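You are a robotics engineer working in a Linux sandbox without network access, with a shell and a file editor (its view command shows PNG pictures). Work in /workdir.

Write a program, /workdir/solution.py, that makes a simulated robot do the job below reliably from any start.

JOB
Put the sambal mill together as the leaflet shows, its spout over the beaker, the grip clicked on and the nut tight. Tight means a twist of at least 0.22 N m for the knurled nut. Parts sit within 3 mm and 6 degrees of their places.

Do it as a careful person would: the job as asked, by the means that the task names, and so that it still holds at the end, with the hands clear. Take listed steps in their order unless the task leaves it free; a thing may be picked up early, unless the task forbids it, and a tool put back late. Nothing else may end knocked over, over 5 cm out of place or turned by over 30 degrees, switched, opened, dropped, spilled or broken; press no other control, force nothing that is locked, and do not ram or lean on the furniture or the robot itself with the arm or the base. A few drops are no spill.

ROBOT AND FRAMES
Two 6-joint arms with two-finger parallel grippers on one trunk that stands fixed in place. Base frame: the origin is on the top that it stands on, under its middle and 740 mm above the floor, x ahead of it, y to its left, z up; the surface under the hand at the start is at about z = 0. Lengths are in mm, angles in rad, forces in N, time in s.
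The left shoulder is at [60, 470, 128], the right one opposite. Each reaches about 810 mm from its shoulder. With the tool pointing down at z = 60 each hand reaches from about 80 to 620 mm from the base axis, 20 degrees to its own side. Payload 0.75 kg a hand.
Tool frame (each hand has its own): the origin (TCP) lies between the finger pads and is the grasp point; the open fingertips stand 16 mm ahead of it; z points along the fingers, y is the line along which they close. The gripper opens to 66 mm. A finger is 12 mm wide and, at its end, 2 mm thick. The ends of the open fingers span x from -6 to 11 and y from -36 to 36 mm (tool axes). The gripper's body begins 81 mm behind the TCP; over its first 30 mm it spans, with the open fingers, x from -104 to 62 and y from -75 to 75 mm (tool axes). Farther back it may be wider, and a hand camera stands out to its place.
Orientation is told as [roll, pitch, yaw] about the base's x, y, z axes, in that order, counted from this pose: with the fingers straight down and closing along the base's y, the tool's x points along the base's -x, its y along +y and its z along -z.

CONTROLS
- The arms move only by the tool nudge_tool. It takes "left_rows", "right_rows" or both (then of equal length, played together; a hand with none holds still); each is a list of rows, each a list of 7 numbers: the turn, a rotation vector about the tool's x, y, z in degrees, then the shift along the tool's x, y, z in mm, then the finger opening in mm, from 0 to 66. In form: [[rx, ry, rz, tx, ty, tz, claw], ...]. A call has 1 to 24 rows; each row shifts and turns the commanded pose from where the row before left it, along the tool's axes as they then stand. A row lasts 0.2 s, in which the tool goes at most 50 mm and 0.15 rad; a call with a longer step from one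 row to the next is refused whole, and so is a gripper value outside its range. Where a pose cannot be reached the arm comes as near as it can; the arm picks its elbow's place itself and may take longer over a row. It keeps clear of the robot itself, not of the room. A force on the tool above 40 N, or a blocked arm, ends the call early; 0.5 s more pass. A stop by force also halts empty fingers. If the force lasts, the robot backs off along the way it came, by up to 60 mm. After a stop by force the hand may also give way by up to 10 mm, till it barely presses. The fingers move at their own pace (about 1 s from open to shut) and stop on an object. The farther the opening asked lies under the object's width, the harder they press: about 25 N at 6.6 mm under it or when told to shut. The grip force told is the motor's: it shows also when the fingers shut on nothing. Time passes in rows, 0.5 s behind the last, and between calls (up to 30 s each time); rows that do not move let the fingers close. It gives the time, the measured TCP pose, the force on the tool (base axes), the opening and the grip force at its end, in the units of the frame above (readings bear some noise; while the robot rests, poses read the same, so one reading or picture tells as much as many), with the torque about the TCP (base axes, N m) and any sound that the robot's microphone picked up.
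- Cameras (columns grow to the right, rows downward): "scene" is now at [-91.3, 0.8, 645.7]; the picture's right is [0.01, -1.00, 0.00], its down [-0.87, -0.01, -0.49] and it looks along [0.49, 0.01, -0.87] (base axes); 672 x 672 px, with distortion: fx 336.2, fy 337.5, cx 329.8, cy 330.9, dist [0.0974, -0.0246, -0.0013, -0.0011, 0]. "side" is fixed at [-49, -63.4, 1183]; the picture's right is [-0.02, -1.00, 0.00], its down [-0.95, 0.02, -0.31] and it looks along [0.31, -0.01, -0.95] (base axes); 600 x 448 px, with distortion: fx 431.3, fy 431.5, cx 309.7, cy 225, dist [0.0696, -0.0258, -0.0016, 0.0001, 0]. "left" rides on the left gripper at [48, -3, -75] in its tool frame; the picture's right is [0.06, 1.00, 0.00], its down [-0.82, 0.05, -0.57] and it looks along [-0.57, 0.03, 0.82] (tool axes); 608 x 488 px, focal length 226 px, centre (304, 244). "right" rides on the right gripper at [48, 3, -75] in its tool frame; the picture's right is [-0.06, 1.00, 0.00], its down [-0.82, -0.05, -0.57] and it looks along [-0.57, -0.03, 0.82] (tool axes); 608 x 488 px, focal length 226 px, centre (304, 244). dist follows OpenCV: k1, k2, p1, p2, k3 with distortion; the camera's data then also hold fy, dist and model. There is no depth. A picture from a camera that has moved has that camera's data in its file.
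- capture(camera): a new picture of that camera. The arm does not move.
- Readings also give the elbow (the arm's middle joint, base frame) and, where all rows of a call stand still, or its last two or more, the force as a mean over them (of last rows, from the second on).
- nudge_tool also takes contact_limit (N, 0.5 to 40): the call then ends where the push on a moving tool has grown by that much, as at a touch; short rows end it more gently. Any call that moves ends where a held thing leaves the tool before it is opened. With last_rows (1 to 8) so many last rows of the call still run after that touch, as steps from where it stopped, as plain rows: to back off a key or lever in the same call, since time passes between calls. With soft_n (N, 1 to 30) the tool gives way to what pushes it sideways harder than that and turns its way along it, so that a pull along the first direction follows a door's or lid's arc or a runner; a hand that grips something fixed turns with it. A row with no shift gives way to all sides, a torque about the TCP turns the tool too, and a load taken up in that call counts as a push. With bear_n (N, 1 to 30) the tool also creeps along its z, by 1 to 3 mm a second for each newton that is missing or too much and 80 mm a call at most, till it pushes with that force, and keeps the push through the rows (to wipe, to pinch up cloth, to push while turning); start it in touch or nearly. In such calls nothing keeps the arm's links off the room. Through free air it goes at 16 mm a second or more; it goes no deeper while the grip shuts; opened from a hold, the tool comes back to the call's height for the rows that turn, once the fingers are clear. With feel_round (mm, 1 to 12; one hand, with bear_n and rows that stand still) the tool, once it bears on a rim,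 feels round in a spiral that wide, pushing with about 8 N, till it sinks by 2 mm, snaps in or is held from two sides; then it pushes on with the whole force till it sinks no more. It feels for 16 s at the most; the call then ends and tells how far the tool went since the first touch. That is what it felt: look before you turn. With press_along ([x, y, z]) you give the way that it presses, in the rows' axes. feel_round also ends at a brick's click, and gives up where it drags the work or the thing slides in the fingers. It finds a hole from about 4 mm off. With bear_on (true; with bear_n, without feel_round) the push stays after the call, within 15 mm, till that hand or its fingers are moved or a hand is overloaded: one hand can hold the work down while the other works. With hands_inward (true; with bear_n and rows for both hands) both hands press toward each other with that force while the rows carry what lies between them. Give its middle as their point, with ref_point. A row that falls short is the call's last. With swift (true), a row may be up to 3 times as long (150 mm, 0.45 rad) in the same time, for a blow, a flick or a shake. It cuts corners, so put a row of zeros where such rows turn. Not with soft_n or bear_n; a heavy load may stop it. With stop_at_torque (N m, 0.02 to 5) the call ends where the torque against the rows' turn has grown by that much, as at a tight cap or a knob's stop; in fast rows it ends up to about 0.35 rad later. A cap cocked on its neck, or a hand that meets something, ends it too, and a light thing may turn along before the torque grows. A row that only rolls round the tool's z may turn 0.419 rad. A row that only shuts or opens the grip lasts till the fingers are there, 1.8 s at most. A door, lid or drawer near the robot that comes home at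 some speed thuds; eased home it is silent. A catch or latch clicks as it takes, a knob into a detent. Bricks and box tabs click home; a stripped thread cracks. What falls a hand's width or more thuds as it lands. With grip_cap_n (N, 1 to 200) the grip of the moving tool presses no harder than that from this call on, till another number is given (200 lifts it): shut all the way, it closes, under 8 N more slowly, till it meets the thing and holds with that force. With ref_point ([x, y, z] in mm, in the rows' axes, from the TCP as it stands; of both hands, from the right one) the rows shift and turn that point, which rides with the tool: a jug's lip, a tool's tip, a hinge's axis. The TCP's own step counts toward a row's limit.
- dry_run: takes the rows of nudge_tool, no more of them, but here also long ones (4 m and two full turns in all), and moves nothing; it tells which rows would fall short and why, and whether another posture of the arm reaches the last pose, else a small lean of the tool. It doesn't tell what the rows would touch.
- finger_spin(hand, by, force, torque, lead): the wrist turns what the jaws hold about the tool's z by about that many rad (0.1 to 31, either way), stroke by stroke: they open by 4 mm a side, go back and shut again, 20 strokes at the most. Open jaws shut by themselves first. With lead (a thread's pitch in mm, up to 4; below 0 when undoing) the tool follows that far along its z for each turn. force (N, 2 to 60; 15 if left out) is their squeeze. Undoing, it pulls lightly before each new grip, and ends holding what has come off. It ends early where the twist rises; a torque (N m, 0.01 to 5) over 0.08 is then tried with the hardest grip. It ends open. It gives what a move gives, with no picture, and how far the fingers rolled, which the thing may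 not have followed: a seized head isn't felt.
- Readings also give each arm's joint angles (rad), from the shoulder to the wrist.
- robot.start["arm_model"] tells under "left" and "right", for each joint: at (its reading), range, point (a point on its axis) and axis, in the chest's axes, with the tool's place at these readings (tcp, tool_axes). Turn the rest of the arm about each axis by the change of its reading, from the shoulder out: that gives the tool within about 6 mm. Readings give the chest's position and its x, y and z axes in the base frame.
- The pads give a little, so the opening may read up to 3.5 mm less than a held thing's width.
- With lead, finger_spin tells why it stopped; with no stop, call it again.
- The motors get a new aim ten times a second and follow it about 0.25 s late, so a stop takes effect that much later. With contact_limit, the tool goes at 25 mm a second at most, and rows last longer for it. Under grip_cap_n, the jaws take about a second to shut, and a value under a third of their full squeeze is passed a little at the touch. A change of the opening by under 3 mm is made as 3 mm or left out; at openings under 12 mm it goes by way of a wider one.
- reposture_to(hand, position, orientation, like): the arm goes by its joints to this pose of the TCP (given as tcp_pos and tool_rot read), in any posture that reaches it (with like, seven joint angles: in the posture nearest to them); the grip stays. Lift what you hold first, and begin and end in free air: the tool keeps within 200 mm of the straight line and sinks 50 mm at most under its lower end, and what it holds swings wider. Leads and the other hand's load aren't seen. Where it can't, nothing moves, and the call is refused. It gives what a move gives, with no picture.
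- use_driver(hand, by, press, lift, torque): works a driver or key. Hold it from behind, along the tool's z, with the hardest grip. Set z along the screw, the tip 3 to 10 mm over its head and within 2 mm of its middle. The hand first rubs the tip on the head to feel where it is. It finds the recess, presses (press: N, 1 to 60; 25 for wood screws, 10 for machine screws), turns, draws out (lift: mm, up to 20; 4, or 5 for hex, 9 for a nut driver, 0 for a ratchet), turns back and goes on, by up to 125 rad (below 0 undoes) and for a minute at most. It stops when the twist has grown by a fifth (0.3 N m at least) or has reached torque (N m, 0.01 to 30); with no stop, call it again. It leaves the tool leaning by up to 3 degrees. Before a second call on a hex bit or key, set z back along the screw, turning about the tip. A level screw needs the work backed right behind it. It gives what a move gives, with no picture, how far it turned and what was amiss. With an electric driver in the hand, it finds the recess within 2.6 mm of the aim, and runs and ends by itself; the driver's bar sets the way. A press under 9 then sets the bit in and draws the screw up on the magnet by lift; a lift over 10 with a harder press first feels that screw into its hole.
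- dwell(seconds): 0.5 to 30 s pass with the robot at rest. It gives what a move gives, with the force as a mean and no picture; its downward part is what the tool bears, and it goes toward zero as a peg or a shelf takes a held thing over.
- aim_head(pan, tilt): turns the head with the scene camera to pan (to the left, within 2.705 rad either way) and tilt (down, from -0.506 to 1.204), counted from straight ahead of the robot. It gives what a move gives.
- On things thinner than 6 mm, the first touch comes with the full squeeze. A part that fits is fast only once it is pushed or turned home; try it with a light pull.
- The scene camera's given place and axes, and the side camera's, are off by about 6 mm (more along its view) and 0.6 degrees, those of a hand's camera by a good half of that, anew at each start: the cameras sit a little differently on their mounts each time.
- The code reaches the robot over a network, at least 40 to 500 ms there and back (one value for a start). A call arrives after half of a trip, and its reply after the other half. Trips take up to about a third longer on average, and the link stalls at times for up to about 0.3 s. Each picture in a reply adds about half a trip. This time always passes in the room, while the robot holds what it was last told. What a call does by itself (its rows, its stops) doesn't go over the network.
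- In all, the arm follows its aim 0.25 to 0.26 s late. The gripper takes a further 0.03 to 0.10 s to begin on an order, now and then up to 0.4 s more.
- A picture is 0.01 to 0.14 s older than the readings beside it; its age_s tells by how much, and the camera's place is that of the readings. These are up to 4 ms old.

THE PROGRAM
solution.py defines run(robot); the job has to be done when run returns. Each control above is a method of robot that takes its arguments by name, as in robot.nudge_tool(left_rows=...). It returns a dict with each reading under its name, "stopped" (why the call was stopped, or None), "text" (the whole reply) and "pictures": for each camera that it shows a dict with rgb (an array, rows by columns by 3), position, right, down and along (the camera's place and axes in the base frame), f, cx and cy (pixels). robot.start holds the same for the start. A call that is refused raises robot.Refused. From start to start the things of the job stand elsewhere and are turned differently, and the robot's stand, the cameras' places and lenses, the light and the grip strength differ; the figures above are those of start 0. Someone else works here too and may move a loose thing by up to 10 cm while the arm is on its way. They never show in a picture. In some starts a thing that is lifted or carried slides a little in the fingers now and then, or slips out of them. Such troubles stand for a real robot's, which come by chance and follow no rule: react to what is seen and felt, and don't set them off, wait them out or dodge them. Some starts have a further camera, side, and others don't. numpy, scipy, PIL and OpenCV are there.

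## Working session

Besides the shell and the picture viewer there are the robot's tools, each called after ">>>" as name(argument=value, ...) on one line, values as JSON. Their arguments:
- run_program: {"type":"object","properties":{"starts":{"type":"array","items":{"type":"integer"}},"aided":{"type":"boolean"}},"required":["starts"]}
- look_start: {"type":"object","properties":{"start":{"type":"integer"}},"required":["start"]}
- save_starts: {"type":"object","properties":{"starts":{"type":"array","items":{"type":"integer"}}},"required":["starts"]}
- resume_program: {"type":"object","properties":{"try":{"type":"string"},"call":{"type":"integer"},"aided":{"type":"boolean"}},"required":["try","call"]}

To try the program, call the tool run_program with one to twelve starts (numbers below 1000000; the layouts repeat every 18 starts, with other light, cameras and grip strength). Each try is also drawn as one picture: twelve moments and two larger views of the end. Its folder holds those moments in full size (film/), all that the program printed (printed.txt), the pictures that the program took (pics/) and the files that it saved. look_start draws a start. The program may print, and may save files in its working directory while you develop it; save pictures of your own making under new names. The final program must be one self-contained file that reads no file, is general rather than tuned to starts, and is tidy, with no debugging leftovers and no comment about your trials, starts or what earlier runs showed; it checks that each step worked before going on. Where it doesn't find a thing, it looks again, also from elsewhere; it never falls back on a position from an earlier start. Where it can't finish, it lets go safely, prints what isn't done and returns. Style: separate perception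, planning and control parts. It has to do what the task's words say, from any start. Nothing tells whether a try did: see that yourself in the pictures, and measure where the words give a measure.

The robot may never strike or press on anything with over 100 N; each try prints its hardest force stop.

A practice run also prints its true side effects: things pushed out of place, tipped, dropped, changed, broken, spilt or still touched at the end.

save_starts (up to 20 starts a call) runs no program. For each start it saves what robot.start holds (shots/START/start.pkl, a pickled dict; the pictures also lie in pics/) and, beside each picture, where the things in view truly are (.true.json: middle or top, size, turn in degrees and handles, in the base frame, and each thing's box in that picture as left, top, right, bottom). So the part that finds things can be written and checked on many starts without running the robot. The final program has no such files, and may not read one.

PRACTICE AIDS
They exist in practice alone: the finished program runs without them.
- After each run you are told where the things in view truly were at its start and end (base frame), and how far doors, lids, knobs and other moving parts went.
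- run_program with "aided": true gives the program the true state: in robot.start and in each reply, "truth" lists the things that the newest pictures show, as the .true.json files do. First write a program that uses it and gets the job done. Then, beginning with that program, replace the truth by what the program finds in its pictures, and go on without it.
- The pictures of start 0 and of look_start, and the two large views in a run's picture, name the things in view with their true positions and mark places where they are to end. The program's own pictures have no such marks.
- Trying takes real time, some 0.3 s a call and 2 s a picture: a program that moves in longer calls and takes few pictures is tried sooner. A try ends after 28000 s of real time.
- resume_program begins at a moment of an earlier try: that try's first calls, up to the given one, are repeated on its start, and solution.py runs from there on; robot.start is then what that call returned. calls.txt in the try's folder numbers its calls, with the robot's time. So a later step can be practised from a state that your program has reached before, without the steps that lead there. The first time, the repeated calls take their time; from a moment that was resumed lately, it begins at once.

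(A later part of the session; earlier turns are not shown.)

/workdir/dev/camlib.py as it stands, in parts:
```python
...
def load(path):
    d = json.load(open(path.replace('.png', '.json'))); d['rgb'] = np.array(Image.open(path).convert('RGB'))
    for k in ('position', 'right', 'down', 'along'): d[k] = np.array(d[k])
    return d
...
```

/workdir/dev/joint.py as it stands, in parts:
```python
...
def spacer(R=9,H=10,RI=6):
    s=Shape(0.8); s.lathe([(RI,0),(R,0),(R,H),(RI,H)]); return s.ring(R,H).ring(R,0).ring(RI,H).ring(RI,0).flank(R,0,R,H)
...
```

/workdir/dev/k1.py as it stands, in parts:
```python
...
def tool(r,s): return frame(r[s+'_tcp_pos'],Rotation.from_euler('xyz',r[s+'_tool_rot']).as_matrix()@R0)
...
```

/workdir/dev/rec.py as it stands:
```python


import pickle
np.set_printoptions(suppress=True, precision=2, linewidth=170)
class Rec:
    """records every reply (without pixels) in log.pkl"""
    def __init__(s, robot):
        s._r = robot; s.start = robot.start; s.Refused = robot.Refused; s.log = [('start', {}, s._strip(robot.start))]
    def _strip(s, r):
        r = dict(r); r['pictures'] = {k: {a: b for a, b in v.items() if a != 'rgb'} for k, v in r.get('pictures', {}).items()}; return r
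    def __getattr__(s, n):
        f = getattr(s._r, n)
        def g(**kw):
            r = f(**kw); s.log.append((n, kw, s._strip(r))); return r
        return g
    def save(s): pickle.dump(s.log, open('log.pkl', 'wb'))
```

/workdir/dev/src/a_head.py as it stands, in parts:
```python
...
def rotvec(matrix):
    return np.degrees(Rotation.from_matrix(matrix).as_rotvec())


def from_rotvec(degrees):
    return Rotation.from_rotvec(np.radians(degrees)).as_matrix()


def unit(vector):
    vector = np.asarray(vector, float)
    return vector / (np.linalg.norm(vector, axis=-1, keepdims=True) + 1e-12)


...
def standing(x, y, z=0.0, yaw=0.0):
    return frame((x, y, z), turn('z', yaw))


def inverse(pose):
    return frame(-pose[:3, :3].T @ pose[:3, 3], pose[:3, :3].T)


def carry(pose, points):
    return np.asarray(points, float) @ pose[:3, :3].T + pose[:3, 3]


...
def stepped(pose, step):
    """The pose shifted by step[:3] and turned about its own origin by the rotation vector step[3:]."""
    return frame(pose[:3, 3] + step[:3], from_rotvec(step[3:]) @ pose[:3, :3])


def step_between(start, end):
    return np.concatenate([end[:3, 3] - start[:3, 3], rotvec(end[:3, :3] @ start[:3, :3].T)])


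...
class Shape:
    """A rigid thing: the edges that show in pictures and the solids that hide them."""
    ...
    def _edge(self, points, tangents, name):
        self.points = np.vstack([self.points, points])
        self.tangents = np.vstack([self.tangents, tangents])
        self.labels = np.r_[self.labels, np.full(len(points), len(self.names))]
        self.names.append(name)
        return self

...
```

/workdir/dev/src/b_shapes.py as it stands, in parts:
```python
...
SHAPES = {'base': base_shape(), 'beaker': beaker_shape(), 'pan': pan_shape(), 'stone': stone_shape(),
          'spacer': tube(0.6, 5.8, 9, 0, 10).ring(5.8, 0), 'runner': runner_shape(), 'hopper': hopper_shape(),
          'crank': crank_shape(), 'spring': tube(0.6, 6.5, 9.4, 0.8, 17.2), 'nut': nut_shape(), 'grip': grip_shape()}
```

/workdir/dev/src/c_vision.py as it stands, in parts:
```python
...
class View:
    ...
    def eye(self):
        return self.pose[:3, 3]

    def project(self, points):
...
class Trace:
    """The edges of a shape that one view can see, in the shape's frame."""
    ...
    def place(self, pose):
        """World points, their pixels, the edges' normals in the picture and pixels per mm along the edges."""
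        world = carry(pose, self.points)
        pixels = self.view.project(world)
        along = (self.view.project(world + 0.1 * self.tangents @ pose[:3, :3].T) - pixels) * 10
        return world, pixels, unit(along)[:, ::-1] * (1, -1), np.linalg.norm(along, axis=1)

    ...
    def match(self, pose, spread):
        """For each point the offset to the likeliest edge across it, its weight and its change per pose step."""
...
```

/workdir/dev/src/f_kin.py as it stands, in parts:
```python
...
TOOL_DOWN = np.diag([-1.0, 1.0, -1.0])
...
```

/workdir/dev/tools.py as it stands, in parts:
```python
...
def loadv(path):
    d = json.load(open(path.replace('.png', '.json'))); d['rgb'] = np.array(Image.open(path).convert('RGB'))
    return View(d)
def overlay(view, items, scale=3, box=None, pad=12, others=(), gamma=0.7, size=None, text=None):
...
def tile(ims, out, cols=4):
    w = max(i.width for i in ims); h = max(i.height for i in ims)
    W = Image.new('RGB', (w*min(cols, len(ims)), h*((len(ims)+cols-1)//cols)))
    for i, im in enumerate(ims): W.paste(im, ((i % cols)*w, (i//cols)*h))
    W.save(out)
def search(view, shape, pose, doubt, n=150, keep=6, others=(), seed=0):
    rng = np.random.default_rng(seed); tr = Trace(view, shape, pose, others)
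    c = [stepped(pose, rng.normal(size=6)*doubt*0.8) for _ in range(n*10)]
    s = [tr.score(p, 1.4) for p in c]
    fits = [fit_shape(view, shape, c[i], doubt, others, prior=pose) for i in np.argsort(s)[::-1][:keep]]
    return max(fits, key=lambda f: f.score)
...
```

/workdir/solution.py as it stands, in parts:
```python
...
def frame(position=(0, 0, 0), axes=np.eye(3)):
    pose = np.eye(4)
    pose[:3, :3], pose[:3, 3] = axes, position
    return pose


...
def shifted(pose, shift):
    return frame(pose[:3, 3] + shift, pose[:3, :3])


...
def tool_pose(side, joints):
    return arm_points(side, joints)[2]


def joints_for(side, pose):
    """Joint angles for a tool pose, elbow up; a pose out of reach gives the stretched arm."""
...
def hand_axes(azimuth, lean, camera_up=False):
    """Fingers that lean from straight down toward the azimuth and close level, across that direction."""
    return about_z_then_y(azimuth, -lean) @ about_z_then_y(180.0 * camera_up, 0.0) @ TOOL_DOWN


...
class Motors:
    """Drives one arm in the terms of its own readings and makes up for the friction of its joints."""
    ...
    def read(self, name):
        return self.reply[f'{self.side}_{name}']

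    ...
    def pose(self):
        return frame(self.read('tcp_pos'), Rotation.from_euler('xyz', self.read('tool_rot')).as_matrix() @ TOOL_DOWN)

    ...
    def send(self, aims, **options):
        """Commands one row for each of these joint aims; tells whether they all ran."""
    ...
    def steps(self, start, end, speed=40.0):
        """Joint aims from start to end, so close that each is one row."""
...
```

View /workdir/v/a.png

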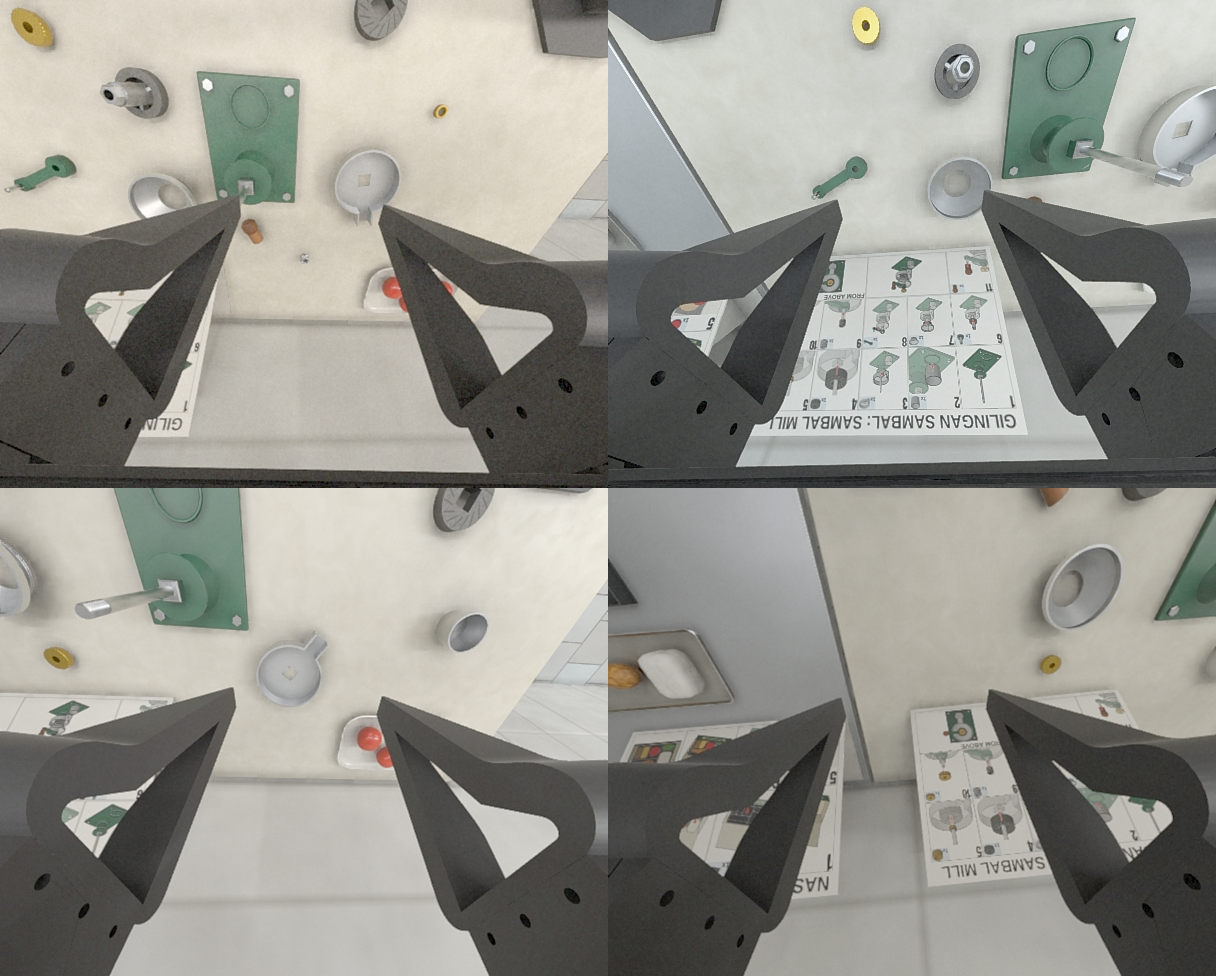

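```bash
cd /workdir; ls runs/006_start0/pics/*png | tail -8; python3 - <<'EOF'
import sys; sys.path.insert(0,'/workdir/dev')
from tools import *
fs=sorted(glob.glob('/workdir/runs/006_start0/pics/*_right.png'))[-3:]
print(fs)
ims=[]
for f in fs[:]:
    im=Image.open(f).convert('RGB'); a=(255*(np.array(im)/255.)**0.55).astype(np.uint8); ims.append(Image.fromarray(a).crop((0,150,608,488)).resize((912,507),Image.BICUBIC))
tile(ims,'/workdir/v/a.png',1)
EOF
```

```text
runs/006_start0/pics/084_right.png
runs/006_start0/pics/088_right.png
runs/006_start0/pics/091_right.png
runs/006_start0/pics/095_right.png
runs/006_start0/pics/098_right.png
runs/006_start0/pics/103_right.png
runs/006_start0/pics/107_right.png
runs/006_start0/pics/110_right.png
['/workdir/runs/006_start0/pics/103_right.png', '/workdir/runs/006_start0/pics/107_right.png', '/workdir/runs/006_start0/pics/110_right.png']
```

View /workdir/v/a.png

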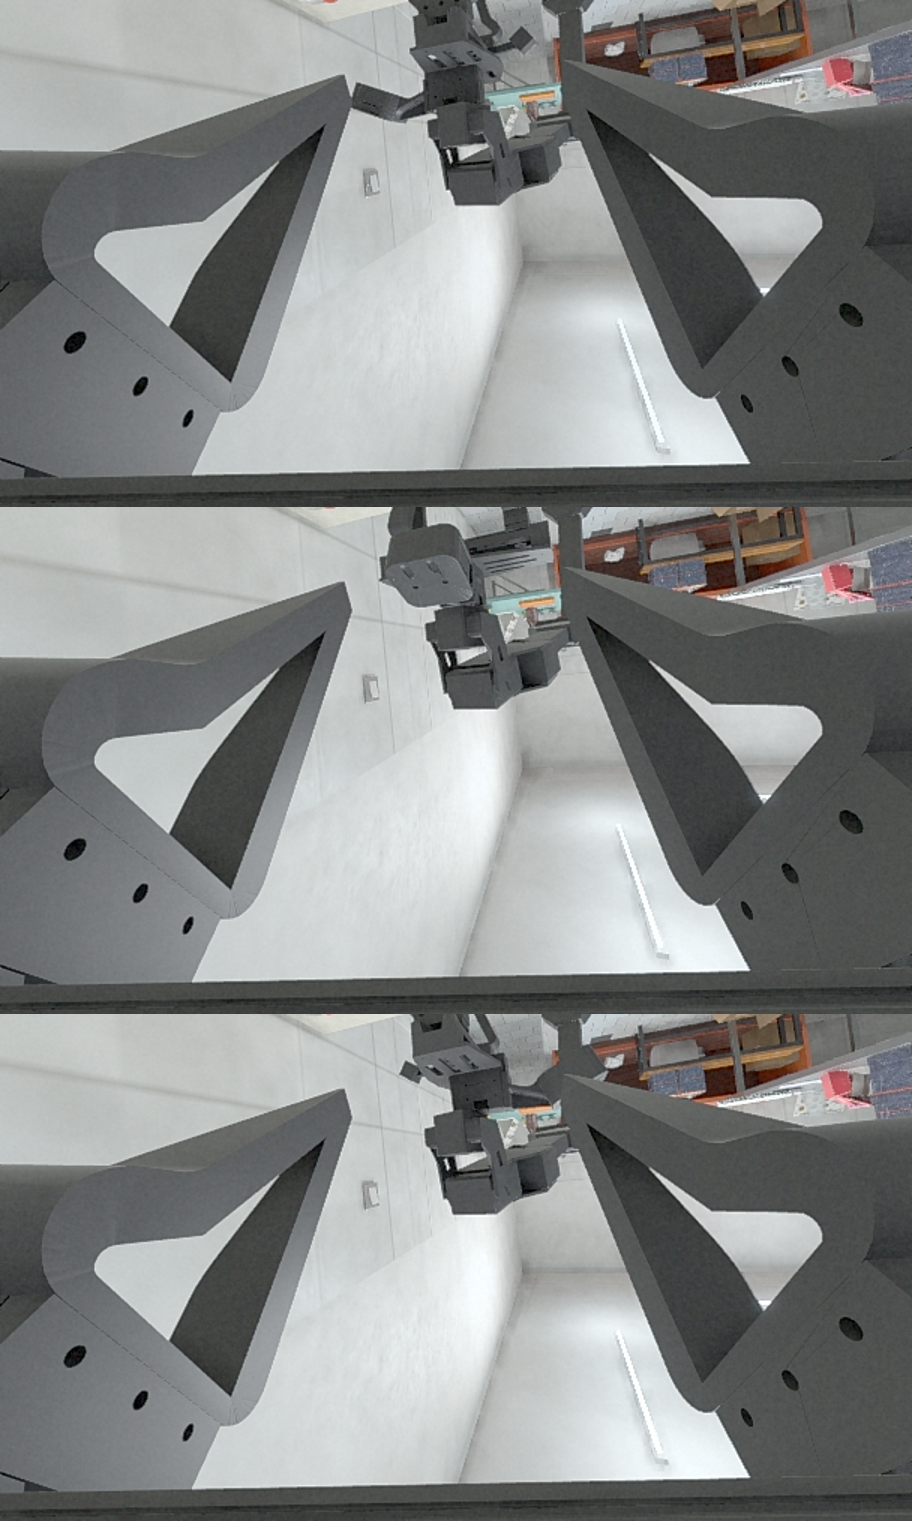

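```bash
cd /workdir; cat > dev/t_fing.py <<'EOF'
def run(robot):
    robot = Rec(robot); ms = {s: Motors(robot, s) for s in ('left', 'right')}
    def go(m, P, speed=40, **o): return m.send(m.steps(m.aim, joints_for(m.side, P), speed), **o)
    for side, sg in (('left', 1), ('right', -1)):
        go(ms[side], frame((250, 300*sg, 300), hand_axes(0, 0)))
    for side, sg in (('left', 1), ('right', -1)):
        m = ms[side]
        go(m, frame((160, 30, 300), hand_axes(0, 0)))
        go(m, frame((160, 30, 60), hand_axes(0, 0)))
        for w in (66, 45, 25, 10, 0):
            m.claw = w; m.send([m.aim]); robot.capture(camera=side); print(side, w, m.read('gripper_width'), m.read('grip_force'))
        m.claw = 50; m.send([m.aim])
        for k in range(8):
            go(m, shifted(m.command, (0, 0, -4 if k else -30)), 4 if k else 10); print(m.command[:3, 3], m.pose[:3, 3], m.read('contact_force'))
            if m.pose[2, 3] - m.command[2, 3] > 11: break
        robot.capture(camera=side)
        go(m, frame((160, 30, 300), hand_axes(0, 0)))
        go(m, frame((250, 300*sg, 300), hand_axes(0, 0)))
    robot.save()
EOF
cat dev/src/*.py dev/rec.py dev/t_fing.py > solution.py
```

```text
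(no output)
```

>>> run_program(starts=[0])

```text
start 0: the program ran to its end; ended at 56 s after 49 calls; force stops 0; side effects: none; picture: runs/010_start0/film.png
truly, at the start (base frame, mm): steel beaker middle [452.0, 362.0, 23.0], turned 81.0 degrees; spouted catch pan middle [360.0, 222.0, 14.0], turned 98.0 degrees; grooved bed stone middle [136.0, 192.0, 11.0], turned 44.0 degrees; brass spacer middle [237.0, 312.0, 5.0], turned 137.0 degrees; runner stone middle [242.0, -116.0, 40.0], turned -6.0 degrees; mill hopper middle [394.0, -116.0, 23.0], turned 91.0 degrees; crank arm middle [367.0, -318.0, 18.0], turned -66.0 degrees; pressure spring middle [522.0, 126.0, 9.0], turned -74.0 degrees; knurled nut middle [182.0, -227.0, 8.0], turned -113.0 degrees; wooden crank grip middle [456.0, 21.0, 14.0], turned 23.0 degrees; leaflet middle [625.0, -262.0, 133.0], turned -91.0 degrees
truly, at the end (base frame, mm): steel beaker middle [452.0, 362.0, 23.0], turned 81.0 degrees; spouted catch pan middle [360.0, 222.0, 14.0], turned 98.0 degrees; grooved bed stone middle [136.0, 192.0, 11.0], turned 44.0 degrees; brass spacer middle [237.0, 312.0, 5.0], turned 137.0 degrees; runner stone middle [242.0, -116.0, 40.0], turned -6.0 degrees; mill hopper middle [394.0, -116.0, 23.0], turned 91.0 degrees; crank arm middle [367.0, -318.0, 18.0], turned -66.0 degrees; pressure spring middle [522.0, 126.0, 9.0], turned -74.0 degrees; knurled nut middle [182.0, -227.0, 8.0], turned -113.0 degrees; wooden crank grip middle [456.0, 21.0, 14.0], turned 23.0 degrees; leaflet middle [625.0, -262.0, 133.0], turned -91.0 degrees; tomato middle [586.0, 335.0, 25.0], turned -10.0 degrees
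left 66 65.9 0.0
left 45 45.1 0.1
left 25 25.0 0.0
left 10 9.9 0.0
left 0 0.0 19.1
[160.  30.  30.] [161.2  28.2  34.5] [-0.3, -2.7, 3.0]
[160.  30.  26.] [161.3  28.   30.8] [-0.4, -1.6, 3.3]
[160.  30.  22.] [161.5  27.9  26.9] [0.7, -1.7, 3.3]
[160.  30.  18.] [161.3  27.5  23.1] [-0.2, -0.4, 3.0]
[160.  30.  14.] [161.3  28.2  18.8] [1.6, -1.1, 3.3]
[160.  30.  10.] [161.5  27.9  15.3] [-0.7, -1.6, 3.4]
[160.  30.   6.] [161.6  27.6  14.6] [-0.6, 0.7, 9.8]
[160.  30.   2.] [161.6  27.4  14.6] [-1.1, 1.7, 16.5]
right 66 65.9 0.0
right 45 45.1 0.0
right 25 25.0 0.1
right 10 9.9 0.1
right 0 0.0 19.1
[160.  30.  30.] [159.6  32.1  34.3] [-0.5, 0.7, 2.7]
[160.  30.  26.] [159.4  32.   29.7] [0.0, -2.1, 3.0]
[160.  30.  22.] [159.4  31.8  26.3] [-0.8, 1.6, 3.8]
[160.  30.  18.] [159.7  32.2  22. ] [-0.3, 1.3, 3.5]
[160.  30.  14.] [159.7  32.3  17.5] [0.5, 1.4, 2.7]
[160.  30.  10.] [159.7  32.4  17. ] [-0.4, -0.3, 8.1]
[160.  30.   6.] [159.7  32.7  17. ] [0.0, 1.5, 13.7]
```

```bash
cd /workdir; python3 - <<'EOF'
import sys; sys.path.insert(0,'/workdir/dev')
from tools import *
fs=sorted(glob.glob('/workdir/runs/010_start0/pics/*_right.png'))[1:]
print(fs)
ims=[]
for f in [fs[0],fs[2],fs[4],fs[5]]:
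    im=Image.open(f).convert('RGB'); a=(255*(np.array(im)/255.)**0.55).astype(np.uint8); ims.append(Image.fromarray(a))
tile(ims,'/workdir/v/a.png',2)
EOF
```

```text
['/workdir/runs/010_start0/pics/036_right.png', '/workdir/runs/010_start0/pics/038_right.png', '/workdir/runs/010_start0/pics/040_right.png', '/workdir/runs/010_start0/pics/042_right.png', '/workdir/runs/010_start0/pics/045_right.png', '/workdir/runs/010_start0/pics/055_right.png']
```

View /workdir/v/a.png

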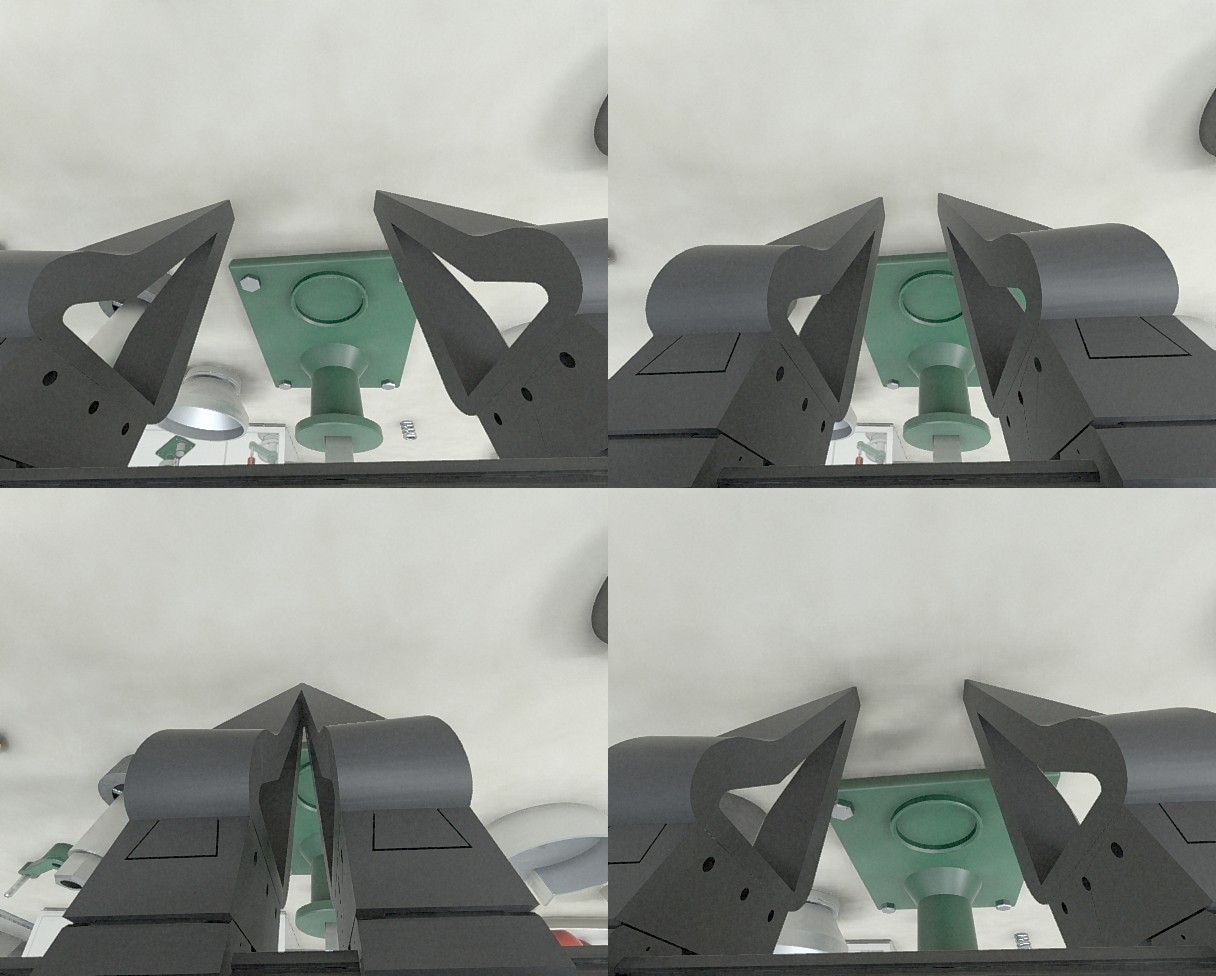

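```bash
cd /workdir; cat > dev/f2.py <<'EOF'
from tools import *
from scipy.optimize import least_squares
MOUNT={'left':frame((48,-2.8,-75),from_rotvec((-28.1,-26.45,83.61))),'right':frame((48,2.9,-74.5),from_rotvec((-26.89,-28.53,90.18)))}
P='/workdir/runs/010_start0/pics/'
obs=[]
for side in ('left','right'):
    fs=sorted(glob.glob(P+f'*_{side}.png'))[1:]
    for f,w in zip(fs,(65.9,45.1,25,9.9,0,50)):
        if w>0: v=loadv(f); obs.append((side,v,w))
for s in range(1,18):
    for side in ('left','right'): obs.append(((s,side),loadv(f'/workdir/shots/{s}/pics/000_{side}.png'),65.9))
keys=sorted({o[0] for o in obs},key=str)
pts0=np.array([(7.7,0.1,21.7),(-2.7,0.4,23.1),(-25.3,6.9,-49),(16.5,25,-25)],float)
def lines(pts,w):
    out=[];tg=[]
    for g in (-1,1):
        p=pts*[1,g,1]+[0,g*w/2,0]
        for a,b,n,e in ((0,1,6,.9),(1,2,30,.9),(0,3,25,.85)):
            s=np.linspace(0.03 if n>6 else .15,e,n)[:,None]; out.append(p[a]+s*(p[b]-p[a])); tg.append(np.tile(unit(p[b]-p[a]),(n,1)))
    return np.vstack(out),np.vstack(tg)
def cam(k,off): return stepped(MOUNT[k if isinstance(k,str) else k[1]],off)
# start T from pixels
v=obs[5][1]; v.pose=MOUNT['right']
r=least_squares(lambda p:np.concatenate([v.project(p*[1,g,1]+[0,g*w/2,0])+.5-uv for g,w,uv in ((-1,65.9,(78,251)),(1,65.9,(512,225)),(-1,25,(160,245)),(1,25,(447,231)))]),pts0[3]); pts0[3]=r.x; print(r.x,r.fun)
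x=np.r_[pts0.ravel(),np.zeros(6*len(keys))]
for spread in (5,4,3,2,1.2,1,1):
    tars=[]
    for k,v,w in obs:
        i=keys.index(k); v.pose=cam(k,x[12+6*i:18+6*i]); p,t=lines(x[:12].reshape(4,3),w)
        sh=Shape(1.5)._edge(p,t,'f'); tr=Trace(v,sh,np.eye(4)); off,wt,ch=tr.match(np.eye(4),spread); _,pix,n,_=tr.place(np.eye(4))
        tars.append((pix+off[:,None]*n,n,np.sqrt(wt/tr.lengths)))
    def res(x):
        out=[]
        for (k,v,w),(pix,n,wt) in zip(obs,tars):
            i=keys.index(k); v.pose=cam(k,x[12+6*i:18+6*i]); p,t=lines(x[:12].reshape(4,3),w)
            out.append(((v.project(p)-pix)*n).sum(1)*wt*2)
        out.append((x[12:].reshape(-1,6)/[2,2,3,.4,.4,.4]).ravel()); out.append((x[:12]-pts0.ravel())/5)
        return np.concatenate(out)
    r=least_squares(res,x,loss='soft_l1',max_nfev=4); x=r.x; print(spread,np.std(r.fun))
print(x[:12].reshape(4,3)); O=x[12:].reshape(-1,6)
for s in ('left','right'):
    m=[i for i,k in enumerate(keys) if s in k]; print(s,O[m].mean(0),O[m].std(0),'start0',O[keys.index(s)])
for side in ('left','right'):
    v=loadv(sorted(glob.glob(P+f'*_{side}.png'))[-1]); B=standing(341.3,30.8,0,0)
    f=search(v,SHAPES['base'],B,np.array([12,12,12,3,3,3.]),n=200)
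    i=keys.index(side); tool=inverse(f.pose)@v.pose@inverse(cam(side,O[i]))
    p=x[:12].reshape(4,3)[:2]; print(side,f.score,np.sqrt(np.diag(f.covariance)),[carry(tool,p*[1,g,1]+[0,g*25,0])[:,2] for g in(-1,1)],rotvec(tool[:3,:3]@TOOL_DOWN))
EOF
cd dev; time python3 f2.py
```

```text
[ 14.65  25.48 -24.07] [11.65 -2.64 13.83  1.73  1.93 -0.22 -1.74 -0.27]
5 4.635382447784119
4 3.958413198770848
3 3.1097667615557905
2 2.0477534440132734
1.2 1.0773371129276683
1 0.7929054838714257
1 0.6875391985494718
[[  7.16   1.21  20.69]
 [ -3.28   1.32  21.66]
 [-26.16   7.16 -48.71]
 [ 15.6   23.85 -24.79]]
left [-0.   -0.11  0.12  0.12  0.18 -0.02] [0.75 0.57 1.23 0.27 0.39 0.4 ] start0 [ 0.37 -1.83  1.93  0.45  0.87 -0.28]
right [ 0.06 -0.14  0.04  0.03 -0.05  0.01] [0.93 0.66 1.07 0.35 0.25 0.3 ] start0 [ 0.16 -0.19 -1.67  0.26 -0.12  0.02]
left 0.5426009141264782 [0.29 0.1  0.12 0.09 0.08 0.1 ] [array([3.23, 2.45]), array([3.49, 2.7 ])] [ 0.28 -1.02 -0.24]
right 0.6336515610348832 [0.18 0.1  0.08 0.09 0.06 0.08] [array([ 0.55, -0.56]), array([-0.04, -1.16])] [-0.63  0.83 -3.54]
real	0m24.263s
user	0m26.167s
sys	0m0.801s
```

```bash
cd /workdir/dev; cat >> f2.py <<'EOF'
ims=[]
for j in (0,3,5,8):
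    k,v,w=obs[j]; i=keys.index(k); v.pose=cam(k,O[i]); p,t=lines(x[:12].reshape(4,3),w); sh=Shape(1.5)._edge(p,t,'f')
    ims.append(overlay(v,[(sh,np.eye(4))],box=(190,175,410,285),scale=3.4))
    tr=Trace(v,sh,np.eye(4)); off,wt,ch=tr.match(np.eye(4),1.5); print(k,w,off[::4].round(1))
tile(ims,'/workdir/v/a.png',2)
EOF
python3 f2.py | tail -8
```

```text
left [-0.   -0.11  0.12  0.12  0.18 -0.02] [0.75 0.57 1.23 0.27 0.39 0.4 ] start0 [ 0.37 -1.83  1.93  0.45  0.87 -0.28]
right [ 0.06 -0.14  0.04  0.03 -0.05  0.01] [0.93 0.66 1.07 0.35 0.25 0.3 ] start0 [ 0.16 -0.19 -1.67  0.26 -0.12  0.02]
left 0.5426009141264782 [0.29 0.1  0.12 0.09 0.08 0.1 ] [array([3.23, 2.45]), array([3.49, 2.7 ])] [ 0.28 -1.02 -0.24]
right 0.6336515610348832 [0.18 0.1  0.08 0.09 0.06 0.08] [array([ 0.55, -0.56]), array([-0.04, -1.16])] [-0.63  0.83 -3.54]
left 65.9 [ 1.4  1.8 -4.2 -4.2 -1.6 -4.2 -1.8 -1.1 -2.2 -1.6 -1.  -0.9 -0.7 -0.2  0.2  0.8 -2.2 -0.1 -0.3 -0.2 -0.3 -0.3 -0.6 -0.8 -1.1 -1.5  2.7  2.4  2.4  2.6  2.6]
left 9.9 [-4.2 -1.2 -2.  -0.7  2.3  2.2  2.1  2.1  1.9 -1.5 -1.1 -0.7 -0.3  0.2  1.1  1.8 -0.7  0.1 -4.2  0.2 -0.5  0.9  1.4  2.   3.2  3.2  2.8  2.8  2.7  2.8  2.5]
right 65.9 [-0.8 -1.1 -0.4 -0.6 -0.3 -0.3 -0.3 -0.2  0.1 -0.1 -0.3 -0.5 -0.6 -0.4 -0.7 -0.4 -3.9 -3.5 -3.4 -2.6 -3.5 -3.6 -3.5 -3.5 -3.3  0.6  0.7  0.5  1.   0.8  1.1]
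right 9.9 [ 0.2  0.3  0.3  0.2  0.4 -0.   0.1 -0.1 -0.2 -0.8 -0.8 -0.8 -0.7 -0.4 -0.5 -0.5  1.1  3.7 -1.1 -0.7 -0.2  0.2  0.8  1.1  2.2 -0.6 -0.4 -0.7 -0.7 -0.8 -1.1]
```

View /workdir/v/a.png

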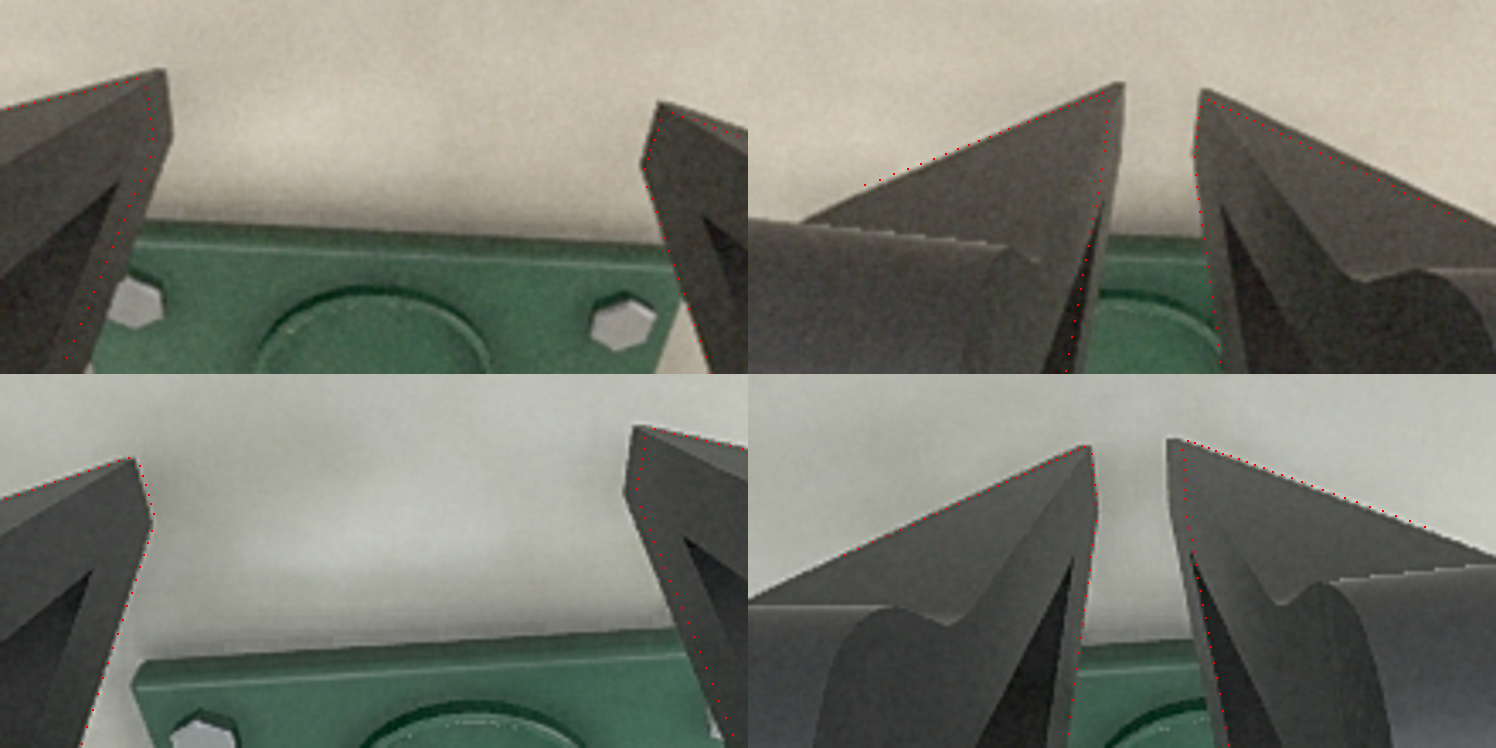

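```bash
cd /workdir/dev; python3 - <<'EOF'
s=open('f2.py').read()
s=s.replace("for spread in (5,4,3,2,1.2,1,1):","""for i,k in enumerate(keys):
    _,v,w=[o for o in obs if o[0]==k][0]; v.pose=cam(k,np.zeros(6)); p,t=lines(pts0,w); sh=Shape(1.5)._edge(p,t,'f')
    f=search(v,sh,np.eye(4),np.array([2,2,3,.5,.5,.5]),n=60); x[12+6*i:18+6*i]=step_between(v.pose,inverse(f.pose)@v.pose)
for spread in (3,2,2,1.2,1,1):""").replace("loss='soft_l1',max_nfev=4","max_nfev=6")
s=s.replace("[2,2,3,.4,.4,.4]","[2,2,3,.5,.5,.5]")
open('f2.py','w').write(s)
EOF
python3 f2.py | tail -18
```

```text
3 0.8838834826767636
2 0.6453603045496612
2 0.6388021263637087
1.2 0.5514280570197218
1 0.5157734991232157
1 0.5144763436919663
[[  7.68   0.41  17.77]
 [ -1.97  -0.1   16.31]
 [-25.65   6.59 -48.12]
 [ 16.36  21.38 -26.99]]
left [ 0.18 -1.31 -0.19 -0.17  0.06 -0.13] [2.42 1.57 3.31 0.25 0.18 0.48] start0 [ 2.18 -3.99 -3.37 -0.08 -0.1  -0.51]
right [-0.19 -0.11  0.45  0.17 -0.05  0.18] [2.89 1.8  3.87 0.17 0.12 0.35] start0 [ 0.33  0.72 -5.34 -0.   -0.01  0.38]
left 0.5426009141264782 [0.29 0.1  0.12 0.09 0.08 0.1 ] [array([0.34, 1.81]), array([0.11, 1.58])] [-0.26 -0.06 -0.47]
right 0.6336515610348832 [0.18 0.1  0.08 0.09 0.06 0.08] [array([0.03, 1.36]), array([-0.78,  0.57])] [-0.89  0.73 -3.17]
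left 65.9 [ 0.5  0.3  0.5 -4.2 -0.4  0.6  0.2  0.2  0.2  0.3  0.1  0.3  0.1  0.1  0.3  0.5 -0.1 -0.2 -0.3 -0.3 -0.1  0.1  0.2  0.   0.   0.1 -0.2 -0.1  0.1 -0.1  0.1]
left 9.9 [ 0.2  0.1 -0.2 -2.5 -0.8 -3.5 -0.2  0.3  0.7 -0.6 -0.5 -0.2 -0.6 -0.2 -0.2  0.  -0.2 -0.  -0.2  0.  -0.1  0.8 -0.2 -0.1  4.2  0.1 -0.1  0.  -0.2 -0.2 -0.3]
right 65.9 [-0.4 -0.5 -0.2 -0.5 -0.5 -0.5 -0.6 -0.7 -0.7  0.3  0.   0.1 -0.3 -0.  -0.2 -0.2  0.4  0.2  0.3  0.1  0.1  0.8  0.2  0.4  0.5  0.2  0.1  0.   0.2  0.1  0.1]
right 9.9 [ 0.6  0.  -0.2 -0.2 -2.4  0.  -0.2 -0.2 -0.1  0.1  0.   0.2 -0.  -0.   0.1  0.2 -0.2 -0.1  0.  -0.1 -0.2 -0.  -0.1  0.1 -0.1  0.3  0.3  0.3  0.2  0.2  0.1]
```

```bash
cd /workdir
cat > dev/t_fine.py <<'EOF'
def run(robot):
    robot = Rec(robot); ms = {}; q0 = {}
    for side, sg in (('left', 1), ('right', -1)):
        m = ms[side] = Motors(robot, side)
        P = frame((330, 150*sg, 290), hand_axes(-40*sg, 42, True))
        m.send(m.steps(m.aim, joints_for(side, frame((280, 230*sg, 300), hand_axes(-30*sg, 20)))))
        m.send(m.steps(m.aim, joints_for(side, P))); q0[side] = m.aim
    for k in range(36):
        rows = {}
        for side, m in ms.items():
            new = tool_pose(side, m.aim + 0.1*np.eye(6)[5 if side == 'left' else 4])
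            step = inverse(m.command) @ new; m.command = new
            rows[side+'_rows'] = [[float(round(v, 6)) for v in (*rotvec(step[:3, :3]), *step[:3, 3], 66)]]
        r = robot.nudge_tool(**rows)
        for m in ms.values(): m.reply = r
        print(k, *[(np.degrees(np.array(m.read('joint angles'))[[0,1,3,4,5,6]])*([-1,1,1,-1,1,-1] if s=='left' else 1) - q0[s]).round(1) for s, m in ms.items()])
    robot.save()
EOF
cat dev/src/*.py dev/rec.py dev/t_fine.py > solution.py
```

```text
(no output)
```

>>> run_program(starts=[3])

```text
start 3: the program ran to its end; ended at 55 s after 42 calls; force stops 0; side effects: none; picture: runs/011_start3/film.png
truly, at the start (base frame, mm): steel beaker middle [301.0, 360.0, 23.0], turned 48.0 degrees; spouted catch pan middle [536.0, 218.0, 14.0], turned 89.0 degrees; grooved bed stone middle [213.0, 186.0, 11.0], turned -82.0 degrees; brass spacer middle [392.0, 317.0, 5.0], turned 153.0 degrees; runner stone middle [479.0, 80.0, 40.0], turned -8.0 degrees; mill hopper middle [454.0, -117.0, 23.0], turned 7.0 degrees; crank arm middle [262.0, -317.0, 18.0], turned 17.0 degrees; pressure spring middle [186.0, 304.0, 9.0], turned -41.0 degrees; knurled nut middle [234.0, -209.0, 8.0], turned 40.0 degrees; wooden crank grip middle [163.0, 39.0, 14.0], turned 76.0 degrees
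truly, at the end (base frame, mm): steel beaker middle [301.0, 360.0, 23.0], turned 48.0 degrees; spouted catch pan middle [536.0, 218.0, 14.0], turned 89.0 degrees; grooved bed stone middle [213.0, 186.0, 11.0], turned -82.0 degrees; brass spacer middle [392.0, 317.0, 5.0], turned 153.0 degrees; runner stone middle [479.0, 80.0, 40.0], turned -8.0 degrees; mill hopper middle [454.0, -117.0, 23.0], turned 7.0 degrees; crank arm middle [262.0, -317.0, 18.0], turned 17.0 degrees; pressure spring middle [186.0, 304.0, 9.0], turned -41.0 degrees; knurled nut middle [234.0, -209.0, 8.0], turned 40.0 degrees; wooden crank grip middle [163.0, 39.0, 14.0], turned 76.0 degrees; leaflet middle [675.0, -170.0, 133.0], turned -90.0 degrees
0 [ 0.3 -0.4 -0.  -0.4 -0.2  0.2] [-0.3 -0.6  0.   0.1 -0.2  0.3]
1 [ 0.3 -0.4  0.  -0.4 -0.2  0.2] [-0.3 -0.6  0.1  0.1 -0.2  0.3]
2 [ 0.3 -0.4  0.  -0.4 -0.1  0.2] [-0.2 -0.6  0.1  0.1  0.1  0.2]
3 [ 0.3 -0.4  0.  -0.4 -0.1  0.2] [-0.2 -0.5  0.1  0.1  0.2  0.2]
4 [ 0.2 -0.4  0.  -0.4 -0.1  0.5] [-0.2 -0.5  0.1  0.1  0.2  0.2]
5 [ 0.2 -0.4  0.  -0.4 -0.1  0.5] [-0.2 -0.5  0.2  0.1  0.2  0.2]
6 [ 0.2 -0.4  0.  -0.1 -0.1  0.5] [-0.2 -0.5  0.2 -0.2  0.4  0.3]
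7 [ 0.2 -0.4  0.1 -0.1 -0.1  0.5] [-0.2 -0.5  0.2 -0.2  0.4  0.3]
8 [ 0.2 -0.4  0.1 -0.1 -0.2  0.6] [-0.2 -0.5  0.2  0.1  0.5  0.1]
9 [ 0.2 -0.4  0.1 -0.1 -0.2  0.6] [-0.2 -0.5  0.2 -0.   0.7  0.2]
10 [ 0.2 -0.4  0.1 -0.1 -0.2  0.6] [-0.2 -0.5  0.2 -0.   0.7  0.2]
11 [ 0.2 -0.4  0.1 -0.3 -0.3  1.4] [-0.2 -0.5  0.2 -0.   0.7  0.2]
12 [ 0.2 -0.4  0.2 -0.3 -0.3  1.4] [-0.2 -0.5  0.2 -0.   0.7  0.2]
13 [ 0.2 -0.4  0.2 -0.3 -0.4  1.4] [-0.2 -0.5  0.2 -0.3  1.   0.3]
14 [ 0.2 -0.4  0.2 -0.3 -0.4  1.4] [-0.1 -0.5  0.2 -0.3  1.   0.3]
15 [ 0.2 -0.4  0.4 -0.3 -0.4  1.4] [-0.1 -0.5  0.4 -0.3  1.   0.3]
16 [ 0.2 -0.4  0.4 -0.1 -0.4  1.5] [-0.1 -0.5  0.4 -0.3  1.2  0.4]
17 [ 0.2 -0.4  0.4 -0.1 -0.4  1.6] [-0.1 -0.5  0.4 -0.3  1.3  0.4]
18 [ 0.2 -0.4  0.4 -0.1 -0.4  1.6] [-0.1 -0.5  0.4 -0.3  1.3  0.4]
19 [ 0.2 -0.4  0.4 -0.1 -0.4  1.6] [-0.1 -0.5  0.4 -0.4  1.3  0.5]
20 [ 0.2 -0.4  0.4 -0.1 -0.4  1.7] [-0.1 -0.5  0.4 -0.3  1.5  0.5]
21 [ 0.2 -0.4  0.4  0.  -0.4  1.8] [-0.1 -0.5  0.4 -0.3  1.5  0.4]
22 [ 0.2 -0.4  0.4  0.2 -0.4  1.8] [-0.1 -0.5  0.4 -0.3  1.9  0.4]
23 [ 0.2 -0.4  0.4  0.2 -0.4  1.8] [-0.  -0.5  0.4 -0.3  2.   0.4]
24 [ 0.1 -0.4  0.4  0.2 -0.4  1.8] [-0.  -0.5  0.4 -0.3  2.   0.4]
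25 [ 0.1 -0.4  0.4 -0.1 -0.4  2.7] [-0.  -0.5  0.4 -0.3  2.   0.4]
26 [ 0.1 -0.4  0.4 -0.1 -0.4  2.7] [-0.  -0.5  0.4 -0.4  2.4  0.4]
27 [ 0.1 -0.4  0.4 -0.1 -0.4  2.7] [-0.  -0.4  0.4 -0.4  2.4  0.4]
28 [ 0.1 -0.4  0.4 -0.1 -0.4  2.7] [-0.  -0.4  0.4 -0.4  2.4  0.4]
29 [ 0.1 -0.4  0.4 -0.1 -0.4  2.7] [-0.  -0.4  0.4 -0.4  2.4  0.4]
30 [ 0.1 -0.4  0.4 -0.1 -0.4  2.7] [-0.  -0.4  0.4 -0.4  2.4  0.4]
31 [ 0.1 -0.4  0.4 -0.1 -0.4  3. ] [-0.  -0.4  0.4 -0.   2.8  0.2]
32 [ 0.1 -0.4  0.4 -0.1 -0.4  3. ] [-0.  -0.4  0.4  0.3  2.8  0. ]
33 [ 0.1 -0.4  0.4 -0.1 -0.4  3.1] [-0.  -0.4  0.4  0.3  2.8  0. ]
34 [ 0.1 -0.4  0.4 -0.1 -0.4  3.1] [-0.  -0.4  0.4  0.4  3.3  0. ]
35 [ 0.1 -0.4  0.4 -0.1 -0.4  3.1] [-0.  -0.4  0.4  0.4  3.1  0. ]
```

```bash
cd /workdir; cat > dev/p2.py <<'EOF'
import sys; sys.path.insert(0,'/workdir/dev')
from tools import *
def pose(r, side): return frame(r[side+'_tcp_pos'], Rotation.from_euler('xyz', r[side+'_tool_rot']).as_matrix() @ TOOL_DOWN)
for run,side,a,b in (('011_start3','left',6,42),('011_start3','right',6,42),('008_start3','left',3,47),('009_start3','right',6,56)):
    log = pickle.load(open(f'runs/{run}/log.pkl','rb'))
    cmd = pose(log[0][2], side); C=[];Q=[]
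    for i,(n,kw,r) in enumerate(log[1:]):
        for row in kw.get(side+'_rows',[]): cmd = cmd @ frame(row[3:6], from_rotvec(row[:3]))
        if a<=i<b: C.append(cmd); Q.append(joints_for(side,pose(r,side)))
    Q=np.array(Q)
    def cost(A):
        out=[]
        for j in (3,4,5):
            best=9
            for w in (0,.05,.1,.15,.2,.25,.3,.4,.5):
              for c in np.arange(-.5,.51,.1):
                q=Q[0,j]; p=[]
                for aim in A[:,j]: q=min(max(q,aim+c-w),aim+c+w); p.append(q)
                best=min(best,np.sqrt(np.mean((p-Q[:,j])**2)))
            out.append(best)
        return np.array(out)
    print(run,side,'plain',cost(np.array([joints_for(side,c) for c in C])))
    res=[]
    for dx in np.arange(-2,3)*.002:
      for dy in np.arange(-2,3)*.002:
        for dz in np.arange(-2,3)*.002:
          if abs(dx)+abs(dy)+abs(dz)>0.0041: continue
          A=np.array([joints_for(side,frame(c[:3,3],Rotation.from_euler('xyz',np.round(Rotation.from_matrix(c[:3,:3]@TOOL_DOWN).as_euler('xyz')+[dx,dy,dz],2)).as_matrix()@TOOL_DOWN)) for c in C])
          k=cost(A); res.append((k.sum(),dx,dy,dz,k))
    for r in sorted(res,key=lambda r:r[0])[:2]: print('   euler',np.array(r[1:4])*1000,r[4])
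EOF
python3 dev/p2.py
```

```text
011_start3 left plain [0.16 0.11 0.23]
   euler [-2.  0.  2.] [0.14 0.1  0.2 ]
   euler [-4.  0.  0.] [0.13 0.09 0.26]
011_start3 right plain [0.24 0.13 0.17]
   euler [ 0. -2. -2.] [0.21 0.2  0.16]
   euler [ 2. -2.  0.] [0.23 0.17 0.18]
008_start3 left plain [0.21 0.16 0.24]
   euler [ 2.  0. -2.] [0.24 0.19 0.27]
   euler [-2.  0.  0.] [0.22 0.19 0.31]
009_start3 right plain [0.24 0.18 0.27]
   euler [ 0. -2. -2.] [0.34 0.23 0.37]
   euler [ 0.  0. -2.] [0.34 0.23 0.37]
```

```bash
cd /workdir
cat > dev/t_sv.py <<'EOF'
def run(robot):
    robot = Rec(robot); ms = {s: Motors(robot, s) for s in ('left', 'right')}
    for side, sg in (('left', 1), ('right', -1)):
        m = ms[side]; m.send(m.steps(m.aim, joints_for(side, frame((290, 480*sg, 320), hand_axes(0, 0))), 48))
    robot.capture(camera='scene')
    if 'side' in robot.start['pictures']: robot.capture(camera='side')
    robot.save()
EOF
cat dev/src/*.py dev/rec.py dev/t_sv.py > solution.py
```

```text
(no output)
```

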